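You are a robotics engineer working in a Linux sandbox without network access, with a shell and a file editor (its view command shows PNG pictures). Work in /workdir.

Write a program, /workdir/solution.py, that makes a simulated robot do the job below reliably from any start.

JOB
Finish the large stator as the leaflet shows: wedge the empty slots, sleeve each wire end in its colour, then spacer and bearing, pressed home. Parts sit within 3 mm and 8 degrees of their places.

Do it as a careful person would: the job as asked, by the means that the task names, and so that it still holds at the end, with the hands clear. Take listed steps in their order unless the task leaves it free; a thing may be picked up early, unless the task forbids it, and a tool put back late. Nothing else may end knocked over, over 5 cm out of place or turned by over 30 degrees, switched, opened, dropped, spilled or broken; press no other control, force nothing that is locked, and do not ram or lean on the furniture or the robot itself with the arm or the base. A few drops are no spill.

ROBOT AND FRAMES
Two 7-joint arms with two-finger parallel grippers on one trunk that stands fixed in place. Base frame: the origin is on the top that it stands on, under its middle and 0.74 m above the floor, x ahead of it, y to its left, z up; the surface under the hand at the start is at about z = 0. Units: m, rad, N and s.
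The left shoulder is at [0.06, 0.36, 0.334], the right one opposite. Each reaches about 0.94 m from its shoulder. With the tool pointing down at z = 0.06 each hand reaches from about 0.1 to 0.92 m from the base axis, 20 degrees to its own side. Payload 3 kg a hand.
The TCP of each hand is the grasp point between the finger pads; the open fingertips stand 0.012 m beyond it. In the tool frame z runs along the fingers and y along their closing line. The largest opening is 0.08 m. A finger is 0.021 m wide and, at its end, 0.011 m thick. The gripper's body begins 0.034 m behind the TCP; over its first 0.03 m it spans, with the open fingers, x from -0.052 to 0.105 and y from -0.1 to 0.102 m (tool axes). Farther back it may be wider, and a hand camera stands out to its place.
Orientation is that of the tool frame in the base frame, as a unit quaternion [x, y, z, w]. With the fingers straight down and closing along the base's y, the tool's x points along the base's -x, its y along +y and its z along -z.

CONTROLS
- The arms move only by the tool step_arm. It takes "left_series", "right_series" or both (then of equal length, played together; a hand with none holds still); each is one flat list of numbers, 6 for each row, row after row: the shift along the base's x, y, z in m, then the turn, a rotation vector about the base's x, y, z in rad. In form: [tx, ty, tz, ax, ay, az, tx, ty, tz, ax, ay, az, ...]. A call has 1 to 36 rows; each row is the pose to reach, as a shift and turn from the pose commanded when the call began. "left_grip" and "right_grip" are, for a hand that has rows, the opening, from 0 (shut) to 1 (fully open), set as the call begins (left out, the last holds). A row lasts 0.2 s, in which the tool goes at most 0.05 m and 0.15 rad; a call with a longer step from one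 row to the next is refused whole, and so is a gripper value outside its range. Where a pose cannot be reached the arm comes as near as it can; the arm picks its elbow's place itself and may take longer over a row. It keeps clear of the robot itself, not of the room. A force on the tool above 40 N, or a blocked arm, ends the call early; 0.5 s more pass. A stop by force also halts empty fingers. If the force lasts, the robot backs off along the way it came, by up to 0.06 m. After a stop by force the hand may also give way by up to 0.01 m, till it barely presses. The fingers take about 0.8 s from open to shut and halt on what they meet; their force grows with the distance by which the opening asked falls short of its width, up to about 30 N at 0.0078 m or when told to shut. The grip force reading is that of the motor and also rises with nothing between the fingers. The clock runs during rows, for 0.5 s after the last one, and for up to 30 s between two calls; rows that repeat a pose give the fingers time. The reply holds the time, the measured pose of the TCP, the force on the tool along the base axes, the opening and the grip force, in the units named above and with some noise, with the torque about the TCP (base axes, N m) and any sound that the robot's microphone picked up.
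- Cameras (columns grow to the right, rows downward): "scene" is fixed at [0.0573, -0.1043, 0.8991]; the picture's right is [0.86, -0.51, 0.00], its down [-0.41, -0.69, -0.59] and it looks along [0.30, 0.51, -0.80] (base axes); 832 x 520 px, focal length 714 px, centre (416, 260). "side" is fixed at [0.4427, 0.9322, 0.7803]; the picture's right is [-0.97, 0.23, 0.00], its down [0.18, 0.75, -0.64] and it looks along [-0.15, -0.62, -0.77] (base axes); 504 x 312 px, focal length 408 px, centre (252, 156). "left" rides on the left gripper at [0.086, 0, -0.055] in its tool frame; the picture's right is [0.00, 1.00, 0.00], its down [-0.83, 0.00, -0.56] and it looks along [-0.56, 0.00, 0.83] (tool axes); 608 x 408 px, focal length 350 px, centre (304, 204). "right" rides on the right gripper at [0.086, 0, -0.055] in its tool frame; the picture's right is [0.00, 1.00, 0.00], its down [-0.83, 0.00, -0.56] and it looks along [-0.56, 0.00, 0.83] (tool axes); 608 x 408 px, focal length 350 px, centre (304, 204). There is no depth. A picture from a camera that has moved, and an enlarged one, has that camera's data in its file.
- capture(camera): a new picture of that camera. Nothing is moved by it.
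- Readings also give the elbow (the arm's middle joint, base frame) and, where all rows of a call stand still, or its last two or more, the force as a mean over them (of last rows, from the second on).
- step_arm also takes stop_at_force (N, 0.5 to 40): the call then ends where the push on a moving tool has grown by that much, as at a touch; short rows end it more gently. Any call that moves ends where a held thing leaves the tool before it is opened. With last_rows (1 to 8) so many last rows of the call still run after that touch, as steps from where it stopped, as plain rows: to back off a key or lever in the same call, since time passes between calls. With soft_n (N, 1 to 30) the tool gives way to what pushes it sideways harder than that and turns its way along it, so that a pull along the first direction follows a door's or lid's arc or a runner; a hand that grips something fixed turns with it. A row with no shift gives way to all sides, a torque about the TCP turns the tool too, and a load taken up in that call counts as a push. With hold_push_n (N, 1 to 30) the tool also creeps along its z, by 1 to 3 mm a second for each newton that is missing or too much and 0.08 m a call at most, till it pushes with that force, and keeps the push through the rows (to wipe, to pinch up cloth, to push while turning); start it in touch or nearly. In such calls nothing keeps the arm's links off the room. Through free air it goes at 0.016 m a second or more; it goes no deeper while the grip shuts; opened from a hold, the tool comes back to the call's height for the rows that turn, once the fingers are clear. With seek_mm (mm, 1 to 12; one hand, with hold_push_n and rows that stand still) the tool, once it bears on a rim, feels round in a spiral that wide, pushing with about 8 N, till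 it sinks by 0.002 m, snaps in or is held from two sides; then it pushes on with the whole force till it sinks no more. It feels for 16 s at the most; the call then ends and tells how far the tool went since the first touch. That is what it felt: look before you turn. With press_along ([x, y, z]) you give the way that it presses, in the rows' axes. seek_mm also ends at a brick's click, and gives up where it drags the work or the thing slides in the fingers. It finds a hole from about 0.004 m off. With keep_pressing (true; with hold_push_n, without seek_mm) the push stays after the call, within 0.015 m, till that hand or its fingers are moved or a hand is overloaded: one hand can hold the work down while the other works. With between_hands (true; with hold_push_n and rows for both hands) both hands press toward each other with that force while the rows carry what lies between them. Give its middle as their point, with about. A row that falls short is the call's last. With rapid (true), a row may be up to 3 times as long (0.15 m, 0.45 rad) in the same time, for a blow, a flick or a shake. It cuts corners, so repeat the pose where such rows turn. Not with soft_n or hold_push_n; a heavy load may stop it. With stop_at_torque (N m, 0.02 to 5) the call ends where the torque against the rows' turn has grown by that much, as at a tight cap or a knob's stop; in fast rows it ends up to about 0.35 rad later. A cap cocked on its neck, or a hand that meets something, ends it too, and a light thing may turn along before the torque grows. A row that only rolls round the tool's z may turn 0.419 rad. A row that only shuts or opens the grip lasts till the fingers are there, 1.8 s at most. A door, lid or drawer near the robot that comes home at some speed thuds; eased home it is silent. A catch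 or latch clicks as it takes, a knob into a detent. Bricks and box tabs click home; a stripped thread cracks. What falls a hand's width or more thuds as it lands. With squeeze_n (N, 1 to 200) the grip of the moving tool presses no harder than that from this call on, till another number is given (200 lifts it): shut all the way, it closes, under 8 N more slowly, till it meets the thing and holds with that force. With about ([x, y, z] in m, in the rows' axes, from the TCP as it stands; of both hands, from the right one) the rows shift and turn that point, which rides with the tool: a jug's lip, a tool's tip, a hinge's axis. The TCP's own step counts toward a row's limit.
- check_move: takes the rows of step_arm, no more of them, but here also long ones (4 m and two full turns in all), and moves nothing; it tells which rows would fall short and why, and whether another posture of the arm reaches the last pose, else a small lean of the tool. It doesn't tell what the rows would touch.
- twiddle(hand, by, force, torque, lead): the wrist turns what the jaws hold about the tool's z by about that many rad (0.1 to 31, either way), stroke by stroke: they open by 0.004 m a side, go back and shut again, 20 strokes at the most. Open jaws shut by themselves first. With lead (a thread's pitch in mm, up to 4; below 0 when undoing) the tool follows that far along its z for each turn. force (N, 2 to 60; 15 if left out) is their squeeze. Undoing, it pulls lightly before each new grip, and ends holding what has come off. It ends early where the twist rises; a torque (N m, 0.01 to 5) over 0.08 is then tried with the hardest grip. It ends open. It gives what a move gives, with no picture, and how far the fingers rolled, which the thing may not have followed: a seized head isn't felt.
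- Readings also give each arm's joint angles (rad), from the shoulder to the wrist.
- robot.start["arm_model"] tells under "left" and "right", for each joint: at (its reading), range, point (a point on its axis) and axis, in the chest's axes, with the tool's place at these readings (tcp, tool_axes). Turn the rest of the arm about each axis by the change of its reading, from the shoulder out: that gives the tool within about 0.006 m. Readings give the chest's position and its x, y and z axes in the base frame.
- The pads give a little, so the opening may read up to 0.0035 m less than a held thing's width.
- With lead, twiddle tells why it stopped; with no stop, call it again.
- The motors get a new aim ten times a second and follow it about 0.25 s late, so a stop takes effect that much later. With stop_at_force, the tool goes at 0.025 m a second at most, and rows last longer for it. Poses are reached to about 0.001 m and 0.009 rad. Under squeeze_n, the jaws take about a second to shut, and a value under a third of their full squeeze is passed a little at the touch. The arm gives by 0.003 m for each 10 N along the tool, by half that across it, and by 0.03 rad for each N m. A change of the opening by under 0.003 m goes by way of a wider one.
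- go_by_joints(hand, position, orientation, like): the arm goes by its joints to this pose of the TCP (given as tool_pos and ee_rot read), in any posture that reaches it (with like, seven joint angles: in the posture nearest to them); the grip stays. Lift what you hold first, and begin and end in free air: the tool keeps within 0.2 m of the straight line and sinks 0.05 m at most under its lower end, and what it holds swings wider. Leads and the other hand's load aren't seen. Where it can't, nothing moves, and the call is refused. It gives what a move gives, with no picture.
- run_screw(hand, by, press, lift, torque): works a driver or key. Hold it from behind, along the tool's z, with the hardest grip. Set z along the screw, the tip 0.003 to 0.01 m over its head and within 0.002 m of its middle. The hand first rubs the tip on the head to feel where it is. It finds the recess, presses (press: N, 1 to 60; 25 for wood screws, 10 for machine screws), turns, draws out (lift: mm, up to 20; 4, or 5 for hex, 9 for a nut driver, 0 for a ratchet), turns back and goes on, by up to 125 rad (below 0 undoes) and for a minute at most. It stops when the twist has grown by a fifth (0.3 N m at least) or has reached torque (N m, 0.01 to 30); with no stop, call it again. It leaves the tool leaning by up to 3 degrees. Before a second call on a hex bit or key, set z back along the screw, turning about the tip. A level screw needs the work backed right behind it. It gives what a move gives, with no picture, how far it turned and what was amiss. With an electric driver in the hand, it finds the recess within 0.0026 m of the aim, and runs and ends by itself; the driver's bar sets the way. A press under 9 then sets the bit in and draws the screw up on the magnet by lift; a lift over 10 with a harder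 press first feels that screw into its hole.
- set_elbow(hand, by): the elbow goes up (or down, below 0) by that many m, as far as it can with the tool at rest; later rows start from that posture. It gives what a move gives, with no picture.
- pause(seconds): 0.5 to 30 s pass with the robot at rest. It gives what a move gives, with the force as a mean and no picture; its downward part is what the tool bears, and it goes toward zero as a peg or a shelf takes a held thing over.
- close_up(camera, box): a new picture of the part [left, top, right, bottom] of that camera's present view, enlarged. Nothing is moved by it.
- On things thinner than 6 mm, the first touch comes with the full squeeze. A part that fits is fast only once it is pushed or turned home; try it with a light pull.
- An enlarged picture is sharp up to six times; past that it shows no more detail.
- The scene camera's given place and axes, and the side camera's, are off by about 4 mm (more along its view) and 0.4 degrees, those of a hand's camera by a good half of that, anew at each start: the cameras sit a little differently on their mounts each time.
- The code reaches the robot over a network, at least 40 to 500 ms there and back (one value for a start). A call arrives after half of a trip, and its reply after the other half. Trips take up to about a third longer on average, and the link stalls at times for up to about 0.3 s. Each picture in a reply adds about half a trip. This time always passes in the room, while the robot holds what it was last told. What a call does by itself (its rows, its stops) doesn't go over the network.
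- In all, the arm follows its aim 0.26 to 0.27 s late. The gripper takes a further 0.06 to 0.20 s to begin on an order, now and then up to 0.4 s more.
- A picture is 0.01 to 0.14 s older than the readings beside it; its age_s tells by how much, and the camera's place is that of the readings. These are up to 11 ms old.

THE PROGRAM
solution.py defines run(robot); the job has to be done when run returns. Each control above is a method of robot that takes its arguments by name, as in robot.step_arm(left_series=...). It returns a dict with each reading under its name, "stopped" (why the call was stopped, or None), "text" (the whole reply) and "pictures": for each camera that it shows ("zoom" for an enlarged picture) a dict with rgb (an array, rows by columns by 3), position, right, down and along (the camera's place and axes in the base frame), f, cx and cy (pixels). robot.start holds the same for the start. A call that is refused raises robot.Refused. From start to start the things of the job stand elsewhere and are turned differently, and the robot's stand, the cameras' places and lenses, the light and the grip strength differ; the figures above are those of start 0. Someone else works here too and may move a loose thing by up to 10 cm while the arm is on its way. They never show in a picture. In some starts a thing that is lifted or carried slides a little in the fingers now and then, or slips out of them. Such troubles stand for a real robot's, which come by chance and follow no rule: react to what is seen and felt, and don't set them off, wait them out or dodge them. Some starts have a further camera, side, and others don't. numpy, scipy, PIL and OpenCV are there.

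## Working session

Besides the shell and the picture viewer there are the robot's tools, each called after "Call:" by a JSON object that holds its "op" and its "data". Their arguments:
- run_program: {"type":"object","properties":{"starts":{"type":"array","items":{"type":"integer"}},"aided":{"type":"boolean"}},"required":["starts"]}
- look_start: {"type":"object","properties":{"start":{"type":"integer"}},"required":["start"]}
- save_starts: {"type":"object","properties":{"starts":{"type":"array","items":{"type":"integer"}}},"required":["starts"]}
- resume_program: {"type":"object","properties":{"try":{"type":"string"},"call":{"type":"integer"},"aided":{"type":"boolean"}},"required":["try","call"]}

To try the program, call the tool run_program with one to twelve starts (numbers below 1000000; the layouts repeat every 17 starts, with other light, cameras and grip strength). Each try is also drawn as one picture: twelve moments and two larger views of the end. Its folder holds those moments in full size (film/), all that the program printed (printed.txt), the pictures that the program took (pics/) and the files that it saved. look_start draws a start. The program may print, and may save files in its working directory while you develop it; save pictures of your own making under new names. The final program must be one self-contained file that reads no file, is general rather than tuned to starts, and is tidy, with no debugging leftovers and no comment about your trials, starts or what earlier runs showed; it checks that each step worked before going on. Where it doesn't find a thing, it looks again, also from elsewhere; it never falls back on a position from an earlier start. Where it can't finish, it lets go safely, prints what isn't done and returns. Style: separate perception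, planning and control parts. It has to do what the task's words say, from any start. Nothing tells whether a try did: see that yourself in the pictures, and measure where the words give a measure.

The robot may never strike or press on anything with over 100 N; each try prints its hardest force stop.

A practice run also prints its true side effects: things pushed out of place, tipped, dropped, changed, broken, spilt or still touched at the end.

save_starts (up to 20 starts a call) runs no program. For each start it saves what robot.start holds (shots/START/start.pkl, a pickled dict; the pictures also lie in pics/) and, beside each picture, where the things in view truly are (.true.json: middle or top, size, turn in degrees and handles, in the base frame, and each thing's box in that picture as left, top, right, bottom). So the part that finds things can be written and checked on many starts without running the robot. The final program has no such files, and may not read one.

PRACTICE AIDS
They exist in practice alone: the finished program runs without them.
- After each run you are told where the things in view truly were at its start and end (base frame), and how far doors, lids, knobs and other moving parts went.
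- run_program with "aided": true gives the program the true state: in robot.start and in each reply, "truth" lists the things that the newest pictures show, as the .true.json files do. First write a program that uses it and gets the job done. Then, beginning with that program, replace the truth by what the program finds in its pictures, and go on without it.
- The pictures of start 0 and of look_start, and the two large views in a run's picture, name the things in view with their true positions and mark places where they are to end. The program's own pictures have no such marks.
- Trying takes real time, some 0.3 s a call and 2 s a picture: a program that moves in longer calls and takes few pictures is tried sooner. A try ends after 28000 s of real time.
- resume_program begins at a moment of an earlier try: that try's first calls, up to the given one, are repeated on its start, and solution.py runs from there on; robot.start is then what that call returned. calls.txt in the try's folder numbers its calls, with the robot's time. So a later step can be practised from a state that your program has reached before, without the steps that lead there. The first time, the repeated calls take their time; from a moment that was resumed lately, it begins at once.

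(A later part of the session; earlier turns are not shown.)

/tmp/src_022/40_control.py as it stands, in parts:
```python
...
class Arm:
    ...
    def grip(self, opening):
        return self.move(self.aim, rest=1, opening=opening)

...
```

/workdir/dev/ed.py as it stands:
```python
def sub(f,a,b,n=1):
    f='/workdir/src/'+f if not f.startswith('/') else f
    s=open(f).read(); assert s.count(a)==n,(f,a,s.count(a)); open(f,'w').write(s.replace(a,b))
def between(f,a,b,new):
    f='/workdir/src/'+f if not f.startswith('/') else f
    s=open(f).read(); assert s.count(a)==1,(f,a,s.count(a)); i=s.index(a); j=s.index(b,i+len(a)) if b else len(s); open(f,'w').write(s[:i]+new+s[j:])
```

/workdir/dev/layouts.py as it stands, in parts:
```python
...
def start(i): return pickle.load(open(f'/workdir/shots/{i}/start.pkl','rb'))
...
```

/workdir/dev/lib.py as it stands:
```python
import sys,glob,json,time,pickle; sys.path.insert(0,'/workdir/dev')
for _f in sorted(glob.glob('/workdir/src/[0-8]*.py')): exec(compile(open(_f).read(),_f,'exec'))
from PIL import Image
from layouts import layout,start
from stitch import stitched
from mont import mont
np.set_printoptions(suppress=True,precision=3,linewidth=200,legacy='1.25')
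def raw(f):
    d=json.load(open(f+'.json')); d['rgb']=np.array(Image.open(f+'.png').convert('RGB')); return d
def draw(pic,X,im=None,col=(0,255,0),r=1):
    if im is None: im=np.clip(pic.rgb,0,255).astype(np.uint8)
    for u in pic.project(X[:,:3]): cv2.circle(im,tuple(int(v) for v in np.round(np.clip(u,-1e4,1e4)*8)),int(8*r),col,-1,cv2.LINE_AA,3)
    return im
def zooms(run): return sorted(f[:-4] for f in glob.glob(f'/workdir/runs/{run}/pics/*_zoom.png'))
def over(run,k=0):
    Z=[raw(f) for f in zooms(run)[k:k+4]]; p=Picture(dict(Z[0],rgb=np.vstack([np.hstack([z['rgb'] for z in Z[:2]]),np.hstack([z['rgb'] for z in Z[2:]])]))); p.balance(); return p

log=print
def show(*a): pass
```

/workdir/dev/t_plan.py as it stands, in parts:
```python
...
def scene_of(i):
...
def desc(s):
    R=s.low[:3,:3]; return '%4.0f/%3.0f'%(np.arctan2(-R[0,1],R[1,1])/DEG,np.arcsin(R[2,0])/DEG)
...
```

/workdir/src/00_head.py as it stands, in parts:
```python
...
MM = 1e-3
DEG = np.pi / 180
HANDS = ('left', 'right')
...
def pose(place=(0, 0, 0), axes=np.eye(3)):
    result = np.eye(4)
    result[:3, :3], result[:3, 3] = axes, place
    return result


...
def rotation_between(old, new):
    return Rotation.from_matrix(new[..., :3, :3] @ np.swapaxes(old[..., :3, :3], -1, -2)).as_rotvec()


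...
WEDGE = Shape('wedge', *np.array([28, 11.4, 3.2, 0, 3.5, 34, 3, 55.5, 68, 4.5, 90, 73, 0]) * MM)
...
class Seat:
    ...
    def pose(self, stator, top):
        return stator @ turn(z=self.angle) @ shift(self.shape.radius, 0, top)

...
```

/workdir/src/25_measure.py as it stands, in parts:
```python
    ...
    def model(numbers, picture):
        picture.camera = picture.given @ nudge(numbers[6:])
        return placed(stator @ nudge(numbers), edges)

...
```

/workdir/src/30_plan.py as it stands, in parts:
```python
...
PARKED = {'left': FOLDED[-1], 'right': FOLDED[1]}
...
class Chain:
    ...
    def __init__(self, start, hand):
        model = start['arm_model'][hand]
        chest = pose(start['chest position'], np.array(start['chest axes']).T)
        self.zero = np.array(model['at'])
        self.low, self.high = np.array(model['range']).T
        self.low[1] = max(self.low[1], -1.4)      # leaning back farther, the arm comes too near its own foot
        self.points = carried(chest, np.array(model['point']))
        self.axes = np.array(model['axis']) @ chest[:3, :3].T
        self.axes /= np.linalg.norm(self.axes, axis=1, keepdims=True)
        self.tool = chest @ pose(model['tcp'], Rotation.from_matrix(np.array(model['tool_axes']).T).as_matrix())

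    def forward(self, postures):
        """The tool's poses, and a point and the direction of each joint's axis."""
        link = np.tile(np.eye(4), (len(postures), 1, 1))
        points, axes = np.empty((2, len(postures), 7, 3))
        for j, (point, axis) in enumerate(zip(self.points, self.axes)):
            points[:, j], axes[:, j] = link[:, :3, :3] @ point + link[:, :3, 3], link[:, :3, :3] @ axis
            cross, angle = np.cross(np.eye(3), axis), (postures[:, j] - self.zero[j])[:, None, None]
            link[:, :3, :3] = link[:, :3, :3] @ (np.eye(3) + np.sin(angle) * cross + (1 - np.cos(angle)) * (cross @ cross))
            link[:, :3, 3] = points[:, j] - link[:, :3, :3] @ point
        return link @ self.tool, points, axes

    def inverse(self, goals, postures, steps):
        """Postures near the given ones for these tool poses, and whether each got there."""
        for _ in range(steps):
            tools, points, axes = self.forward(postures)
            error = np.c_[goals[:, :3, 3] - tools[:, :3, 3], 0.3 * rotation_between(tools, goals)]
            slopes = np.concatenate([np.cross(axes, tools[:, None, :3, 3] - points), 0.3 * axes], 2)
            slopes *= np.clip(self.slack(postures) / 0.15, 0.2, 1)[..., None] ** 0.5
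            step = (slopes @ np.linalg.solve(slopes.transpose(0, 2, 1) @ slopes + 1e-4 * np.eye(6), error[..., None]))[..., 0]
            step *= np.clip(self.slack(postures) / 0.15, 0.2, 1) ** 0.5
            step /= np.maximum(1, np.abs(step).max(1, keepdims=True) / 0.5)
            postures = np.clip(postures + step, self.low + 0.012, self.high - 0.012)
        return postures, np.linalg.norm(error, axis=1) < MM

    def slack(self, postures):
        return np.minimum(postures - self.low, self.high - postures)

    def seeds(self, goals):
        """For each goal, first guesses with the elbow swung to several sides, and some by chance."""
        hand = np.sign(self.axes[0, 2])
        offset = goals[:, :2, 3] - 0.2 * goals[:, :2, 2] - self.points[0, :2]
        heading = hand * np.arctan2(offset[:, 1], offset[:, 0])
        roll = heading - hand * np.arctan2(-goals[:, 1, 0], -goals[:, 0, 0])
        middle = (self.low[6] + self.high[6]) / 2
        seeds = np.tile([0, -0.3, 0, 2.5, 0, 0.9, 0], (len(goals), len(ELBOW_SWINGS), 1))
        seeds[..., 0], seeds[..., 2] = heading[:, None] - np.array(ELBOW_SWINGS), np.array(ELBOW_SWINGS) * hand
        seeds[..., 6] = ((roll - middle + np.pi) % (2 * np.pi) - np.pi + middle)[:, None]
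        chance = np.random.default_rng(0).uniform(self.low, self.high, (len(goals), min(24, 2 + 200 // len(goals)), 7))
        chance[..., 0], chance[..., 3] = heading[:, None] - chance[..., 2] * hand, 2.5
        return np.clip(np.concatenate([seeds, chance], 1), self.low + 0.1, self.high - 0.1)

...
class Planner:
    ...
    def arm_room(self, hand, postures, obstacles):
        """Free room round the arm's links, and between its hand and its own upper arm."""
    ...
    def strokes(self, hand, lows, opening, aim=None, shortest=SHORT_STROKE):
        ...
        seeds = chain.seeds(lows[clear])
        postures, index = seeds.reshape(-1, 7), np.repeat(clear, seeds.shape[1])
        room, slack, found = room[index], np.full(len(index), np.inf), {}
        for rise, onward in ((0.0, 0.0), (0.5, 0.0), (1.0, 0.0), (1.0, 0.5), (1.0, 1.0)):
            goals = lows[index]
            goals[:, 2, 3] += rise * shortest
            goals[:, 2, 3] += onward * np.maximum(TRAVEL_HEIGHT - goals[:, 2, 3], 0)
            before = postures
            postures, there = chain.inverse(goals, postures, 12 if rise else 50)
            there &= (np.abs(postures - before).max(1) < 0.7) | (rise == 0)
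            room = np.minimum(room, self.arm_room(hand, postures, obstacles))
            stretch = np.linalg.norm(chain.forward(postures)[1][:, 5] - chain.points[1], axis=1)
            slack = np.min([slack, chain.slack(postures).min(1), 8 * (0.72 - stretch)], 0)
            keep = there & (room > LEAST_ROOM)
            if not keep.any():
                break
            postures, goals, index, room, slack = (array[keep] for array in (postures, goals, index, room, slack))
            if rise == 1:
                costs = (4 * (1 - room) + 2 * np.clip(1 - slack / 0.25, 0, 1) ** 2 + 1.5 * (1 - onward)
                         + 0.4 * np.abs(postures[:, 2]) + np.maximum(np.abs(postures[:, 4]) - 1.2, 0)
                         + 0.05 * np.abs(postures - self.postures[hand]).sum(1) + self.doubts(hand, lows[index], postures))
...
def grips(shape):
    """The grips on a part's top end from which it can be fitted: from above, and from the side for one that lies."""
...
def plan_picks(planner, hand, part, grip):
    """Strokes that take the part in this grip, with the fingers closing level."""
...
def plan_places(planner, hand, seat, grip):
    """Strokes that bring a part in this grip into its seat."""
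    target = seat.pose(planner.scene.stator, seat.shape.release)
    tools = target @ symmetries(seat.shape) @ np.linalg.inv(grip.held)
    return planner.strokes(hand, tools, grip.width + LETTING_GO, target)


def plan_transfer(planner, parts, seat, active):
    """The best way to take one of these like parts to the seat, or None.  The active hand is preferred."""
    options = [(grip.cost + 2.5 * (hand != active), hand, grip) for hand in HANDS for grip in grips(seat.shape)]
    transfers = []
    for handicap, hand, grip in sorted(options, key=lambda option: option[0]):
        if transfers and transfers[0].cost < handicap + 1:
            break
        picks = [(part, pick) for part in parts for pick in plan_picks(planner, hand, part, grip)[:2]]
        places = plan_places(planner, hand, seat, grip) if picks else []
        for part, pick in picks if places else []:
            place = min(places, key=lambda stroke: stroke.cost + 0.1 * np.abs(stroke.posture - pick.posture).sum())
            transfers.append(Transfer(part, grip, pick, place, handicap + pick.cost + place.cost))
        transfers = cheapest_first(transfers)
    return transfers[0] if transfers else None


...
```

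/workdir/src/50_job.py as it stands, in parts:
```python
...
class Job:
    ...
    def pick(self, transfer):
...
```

```bash
cd /workdir; cat > /tmp/e3.py <<'E'
exec(open('/workdir/dev/ed.py').read())
f='30_plan.py'
between(f,'        self.tool = chest @ pose(model','    def slack(','''        self.tool = chest @ pose(model['tcp'], Rotation.from_matrix(np.array(model['tool_axes']).T).as_matrix())
        self.twists = np.zeros((7, 4, 4))
        self.twists[:, :3, :3] = np.cross(np.eye(3), self.axes[:, None])
        self.twists[:, :3, 3] = np.cross(self.points, self.axes)

    def forward(self, postures):
        """The tool's poses, and a point and the direction of each joint's axis."""
        angles = (postures - self.zero).T[..., None, None]
        links = np.eye(4) + np.sin(angles) * self.twists[:, None] + (1 - np.cos(angles)) * (self.twists @ self.twists)[:, None]
        for j in range(1, 7):
            links[j] = links[j - 1] @ links[j]
        points = np.einsum('jnab,jb->nja', links[..., :3, :], np.c_[self.points, np.ones(7)])
        return links[6] @ self.tool, points, np.einsum('jnab,jb->nja', links[..., :3, :3], self.axes)

    def inverse(self, goals, postures, steps):
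        """Postures near the given ones for these tool poses, and whether each got there."""
        postures, errors, busy = postures.copy(), np.ones(len(goals)), np.arange(len(goals))
        for _ in range(steps):
            tools, points, axes = self.forward(postures[busy])
            twist = goals[busy, :3, :3] @ tools[:, :3, :3].transpose(0, 2, 1)
            angle = np.arccos(np.clip((np.trace(twist, 0, 1, 2) - 1) / 2, -0.999, 1))
            twist = (twist[:, [2, 0, 1], [1, 2, 0]] - twist[:, [1, 2, 0], [2, 0, 1]]) / np.sinc(angle / np.pi)[:, None] / 2
            error = np.c_[goals[busy, :3, 3] - tools[:, :3, 3], 0.3 * twist]
            errors[busy] = np.linalg.norm(error, axis=1) + (angle > 1)
            weights = np.sqrt(np.clip(self.slack(postures[busy]) / 0.15, 0.2, 1))
            slopes = np.concatenate([np.cross(axes, tools[:, None, :3, 3] - points), 0.3 * axes], 2) * weights[..., None]
            step = slopes @ np.linalg.solve(slopes.transpose(0, 2, 1) @ slopes + 1e-4 * np.eye(6), error[..., None])
            step = step[..., 0] * weights
            step /= np.maximum(1, np.abs(step).max(1, keepdims=True) / 0.5)
            before, postures[busy] = postures[busy], np.clip(postures[busy] + step, self.low + 0.012, self.high - 0.012)
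            busy = busy[np.abs(postures[busy] - before).max(1) > 0.0005]
            if not len(busy):
                break
        return postures, errors < MM

''')
sub(f,'''            there &= (np.abs(postures - before).max(1) < 0.7) | (rise == 0)
            room = np.minimum(room, self.arm_room(hand, postures, obstacles))
''','''            there &= (np.abs(postures - before).max(1) < 0.7) | (rise == 0)
            if there.any():
                room[there] = np.minimum(room[there], self.arm_room(hand, postures[there], obstacles))
''')
sub(f,'postures, 12 if rise else 50)','postures, 12 if rise else 40)')
sub(f,'min(24, 2 + 200 // len(goals))','min(12, 2 + 100 // len(goals))')
sub(f,'''        picks = [(part, pick) for part in parts for pick in plan_picks(planner, hand, part, grip)[:2]]
''','''        picks = [(part, pick) for part in parts for pick in plan_picks(planner, hand, part, grip)[:2]
                 if not transfers or handicap + pick.cost < transfers[0].cost]
''')
E
python3 /tmp/e3.py; OMP_NUM_THREADS=1 python3 -m cProfile -s tottime dev/t_plan.py 5 | head -16
cat > dev/t_mat.py <<'E'
exec(open('/workdir/dev/t_plan.py').read().split("if __name__")[0])
for i in map(int,sys.argv[1:]):
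    sc=scene_of(i); pl=Planner(start(i),sc); pl.postures.update(left=np.array([0,-.7,0,2.5,0,1.2,0]),right=PARKED['right'])
    for p in sc.parts:
        if p.shape is not WEDGE: continue
        s=''
        for seat in sc.seats[:4]:
            b=plan_transfer(pl,[p],seat,'right'); s+='  %s'%('NONE' if b is None else '%s%s%s %.1f'%(b.pick.hand[0],desc(b.pick).split('/')[1],'t'*(b.grip.width<.004),b.cost))
        print(i,p.pose[:2,3],s)
E
OMP_NUM_THREADS=1 python3 dev/t_mat.py 3
```

```text
5  whi:L12 1.5 11 whi:L12 1.6 11 whi:L18t 2.4 11 whi:L30 2.7 11 bla:L0 0.3 11 red:L0 1.3 11 yel:L0 0.5 11 blu:L0 0.2 11 bra:L0 0.3 11 pl0 0.2 ste:L0 0.3 11 pl0 0.2 23s
         4485368 function calls (4468475 primitive calls) in 24.597 seconds

   Ordered by: internal time

   ncalls  tottime  percall  cumtime  percall filename:lineno(function)
      687    3.965    0.006   14.605    0.021 30_plan.py:70(inverse)
    33888    2.695    0.000    2.695    0.000 {built-in method numpy._core._multiarray_umath.c_einsum}
    13114    2.553    0.000    6.021    0.000 30_plan.py:61(forward)
    31077    1.250    0.000    1.667    0.000 _index_tricks_impl.py:344(__getitem__)
      929    1.128    0.001    1.128    0.001 {built-in method scipy.spatial._distance_pybind.cdist_euclidean}
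    41092    1.032    0.000    1.032    0.000 _methods.py:98(_clip)
    10965    0.762    0.000    1.198    0.000 _linalg.py:382(solve)
    10969    0.724    0.000    1.920    0.000 numeric.py:1556(cross)
      700    0.711    0.001    3.742    0.005 30_plan.py:234(arm_room)
    51003    0.685    0.000    0.685    0.000 {method 'reduce' of 'numpy.ufunc' objects}
3 [0.187 0.283]   NONE  NONE  NONE  NONETraceback (most recent call last):
  File "/workdir/dev/t_mat.py", line 8, in <module>
    b=plan_transfer(pl,[p],seat,'right'); s+='  %s'%('NONE' if b is None else '%s%s%s %.1f'%(b.pick.hand[0],desc(b.pick).split('/')[1],'t'*(b.grip.width<.004),b.cost))
                                                                                                                                       ~~~^^~~~~~~~~~~~~~~~~~~
TypeError: can't multiply sequence by non-int of type 'numpy.bool'
```

```bash
cd /workdir; cat > dev/t_mat.py <<'E'
exec(open('/workdir/dev/t_plan.py').read().split("if __name__")[0])
for i in map(int,sys.argv[1:]):
    sc=scene_of(i); pl=Planner(start(i),sc); pl.postures.update(left=np.array([0,-.7,0,2.5,0,1.2,0]),right=PARKED['right'])
    W=[p for p in sc.parts if p.shape is WEDGE]; print([p.pose[:2,3] for p in W],rotation_between(np.eye(4),W[0].pose)/DEG)
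    c=lambda S:'%4.1f'%S[0].cost if S else '   -'
    for hand in HANDS:
        for g in grips(WEDGE):
            a=[plan_picks(pl,hand,p,g) for p in W]; b=[plan_places(pl,hand,s,g) for s in sc.seats[:4]]
            if any(b): print(hand,'%4.0f'%(np.arcsin(-np.linalg.inv(g.held)[2,0]*-1)/DEG),'%.0f'%(g.width*1e3),'side' if g.hover else '    ',*map(c,a),'|',*map(c,b))
E
OMP_NUM_THREADS=1 python3 dev/t_mat.py 3
```

```text
[array([0.187, 0.283]), array([0.19 , 0.243]), array([0.193, 0.203]), array([0.196, 0.163])] [  0.   0. -86.]
left   -0 11         -    -    -    - |  1.8  0.1  1.7  0.1
left   -0 3         -    -  7.2  4.9 |  1.8  0.1  1.7  0.2
left    6 11         -    -  3.9    - |  1.2  0.1  1.1  0.1
left    6 3         -    -  6.4  4.9 |  1.1  0.2  1.0  0.2
left   -6 11         -    -    -    - |  1.2  0.2  1.8  0.2
left   -6 3         -    -  5.6  4.9 |  1.7  0.2  1.1  0.2
left   12 11         -    -    -    - |  0.7  0.1  0.7  0.2
left   12 3         -    -  5.0  5.9 |  0.5  0.2  0.5  0.1
left  -12 11         -    -    -    - |  0.8  0.2  1.3  0.3
left  -12 3         -    -  5.9  6.7 |  1.3  0.2  0.6  0.3
left   18 11         -    -    -    - |  1.4  0.1  1.4  0.2
left   18 3         -    -  6.9    - |  0.5  0.4  0.5  0.4
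left  -18 11         -    -    -    - |  1.5  0.2  2.4  1.5
left  -18 3         -    -    -  8.0 |  1.1  0.6  0.6  0.5
left   23 11         -    -    -    - |  2.3  0.1  2.3  0.1
left   23 3         -    -    -    - |  1.7  1.7  1.7  1.6
left  -23 11         -    -    -    - |  2.4  0.3  3.3  1.3
left  -23 3         -    -    -  7.1 |  2.3  1.9  1.8  1.8
left   30 11         -    -    -    - |  4.5  0.1  4.1  0.1
left  -30 11         -    -    -    - |  4.4  0.3    -  0.8
left   40 11         -    -    -    - |    -  0.1  4.5  0.1
left  -40 11         -    -    -    - |    -  1.5  5.3  0.5
left   50 11         -    -    -    - |    -    -  4.1  0.2
left  -50 11         -    -    -    - |  4.4    -  2.8  0.4
left  -45 11 side    -    -    -    - |  6.6    -  4.2  1.2
left  -50 11 side    -    -    -    - |  4.4    -  3.8  1.2
left  -55 11 side    -    -    -    - |    -    -  3.4  1.2
left  -60 11 side    -    -    -    - |  5.5    -  4.9  1.8
left   65 11 side    -    -    -    - |  5.6    -  5.4  2.2
left   70 11 side    -    -    -    - |  5.2    -  5.9  2.3
right   -0 11         -    -    -    - |  0.2  0.2  0.2  0.1
right   -0 3         -    -  1.7  1.3 |  0.2  0.2  0.2  0.2
right    6 11         -    -  1.2    - |  0.2  0.2  0.2  0.2
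right    6 3         -    -  1.2  1.1 |  0.2  0.2  0.2  0.2
right   -6 11         -    -  1.7    - |  0.2  0.2  0.2  0.2
right   -6 3         -    -  1.1  1.2 |  0.2  0.2  0.2  0.2
right   12 11         -    -  3.5    - |  0.2  0.2  0.2  0.2
right   12 3         -    -  1.1  1.0 |  0.2  0.2  0.2  0.2
right  -12 11         -    -  3.2    - |  0.2  0.2  0.2  0.2
right  -12 3         -    -  1.0  1.1 |  0.2  0.2  0.2  0.2
right   18 11         -  2.9    -    - |  0.2  0.2  0.2  0.9
right   18 3         -    -  1.7  1.0 |  0.5  0.5  0.5  0.5
right  -18 11         -  2.4    -    - |  0.3  0.2  0.5  0.3
right  -18 3         -    -  1.6  1.4 |  0.5  0.5  0.5  0.5
right   23 11         -  1.9    -    - |  0.2  0.2  0.2  0.7
right   23 3         -  2.3    -  1.0 |  1.7  1.7  1.8  1.7
right  -23 11         -  1.5    -    - |  0.8  0.3  0.4  0.4
right  -23 3         -  2.4    -  2.9 |  1.8  1.8  1.8  1.8
right   30 11         -  1.0    -    - |  0.2  0.3  0.2  0.7
right  -30 11         -  1.2    -    - |  1.0  0.3  0.4  0.5
right   40 11         -    -    -    - |  0.2  0.3  0.6  1.1
right  -40 11         -    -    -    - |    -  1.5  0.6  0.9
right   50 11         -    -    -    - |  0.3    -  0.7  1.3
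right  -50 11         -    -    -    - |    -    -  0.8  1.4
right  -45 11 side    -    -    -    - |    -    -  1.4  1.9
right  -50 11 side    -    -    -    - |    -    -  1.8  2.2
right  -55 11 side    -    -    -    - |    -    -  4.6  2.2
right  -60 11 side    -    -    -    - |    -    -    -  2.8
right   65 11 side    -    -    -    - |  3.1    -    -  3.4
right   70 11 side    -    -    -    - |    -    -    -  3.6
```

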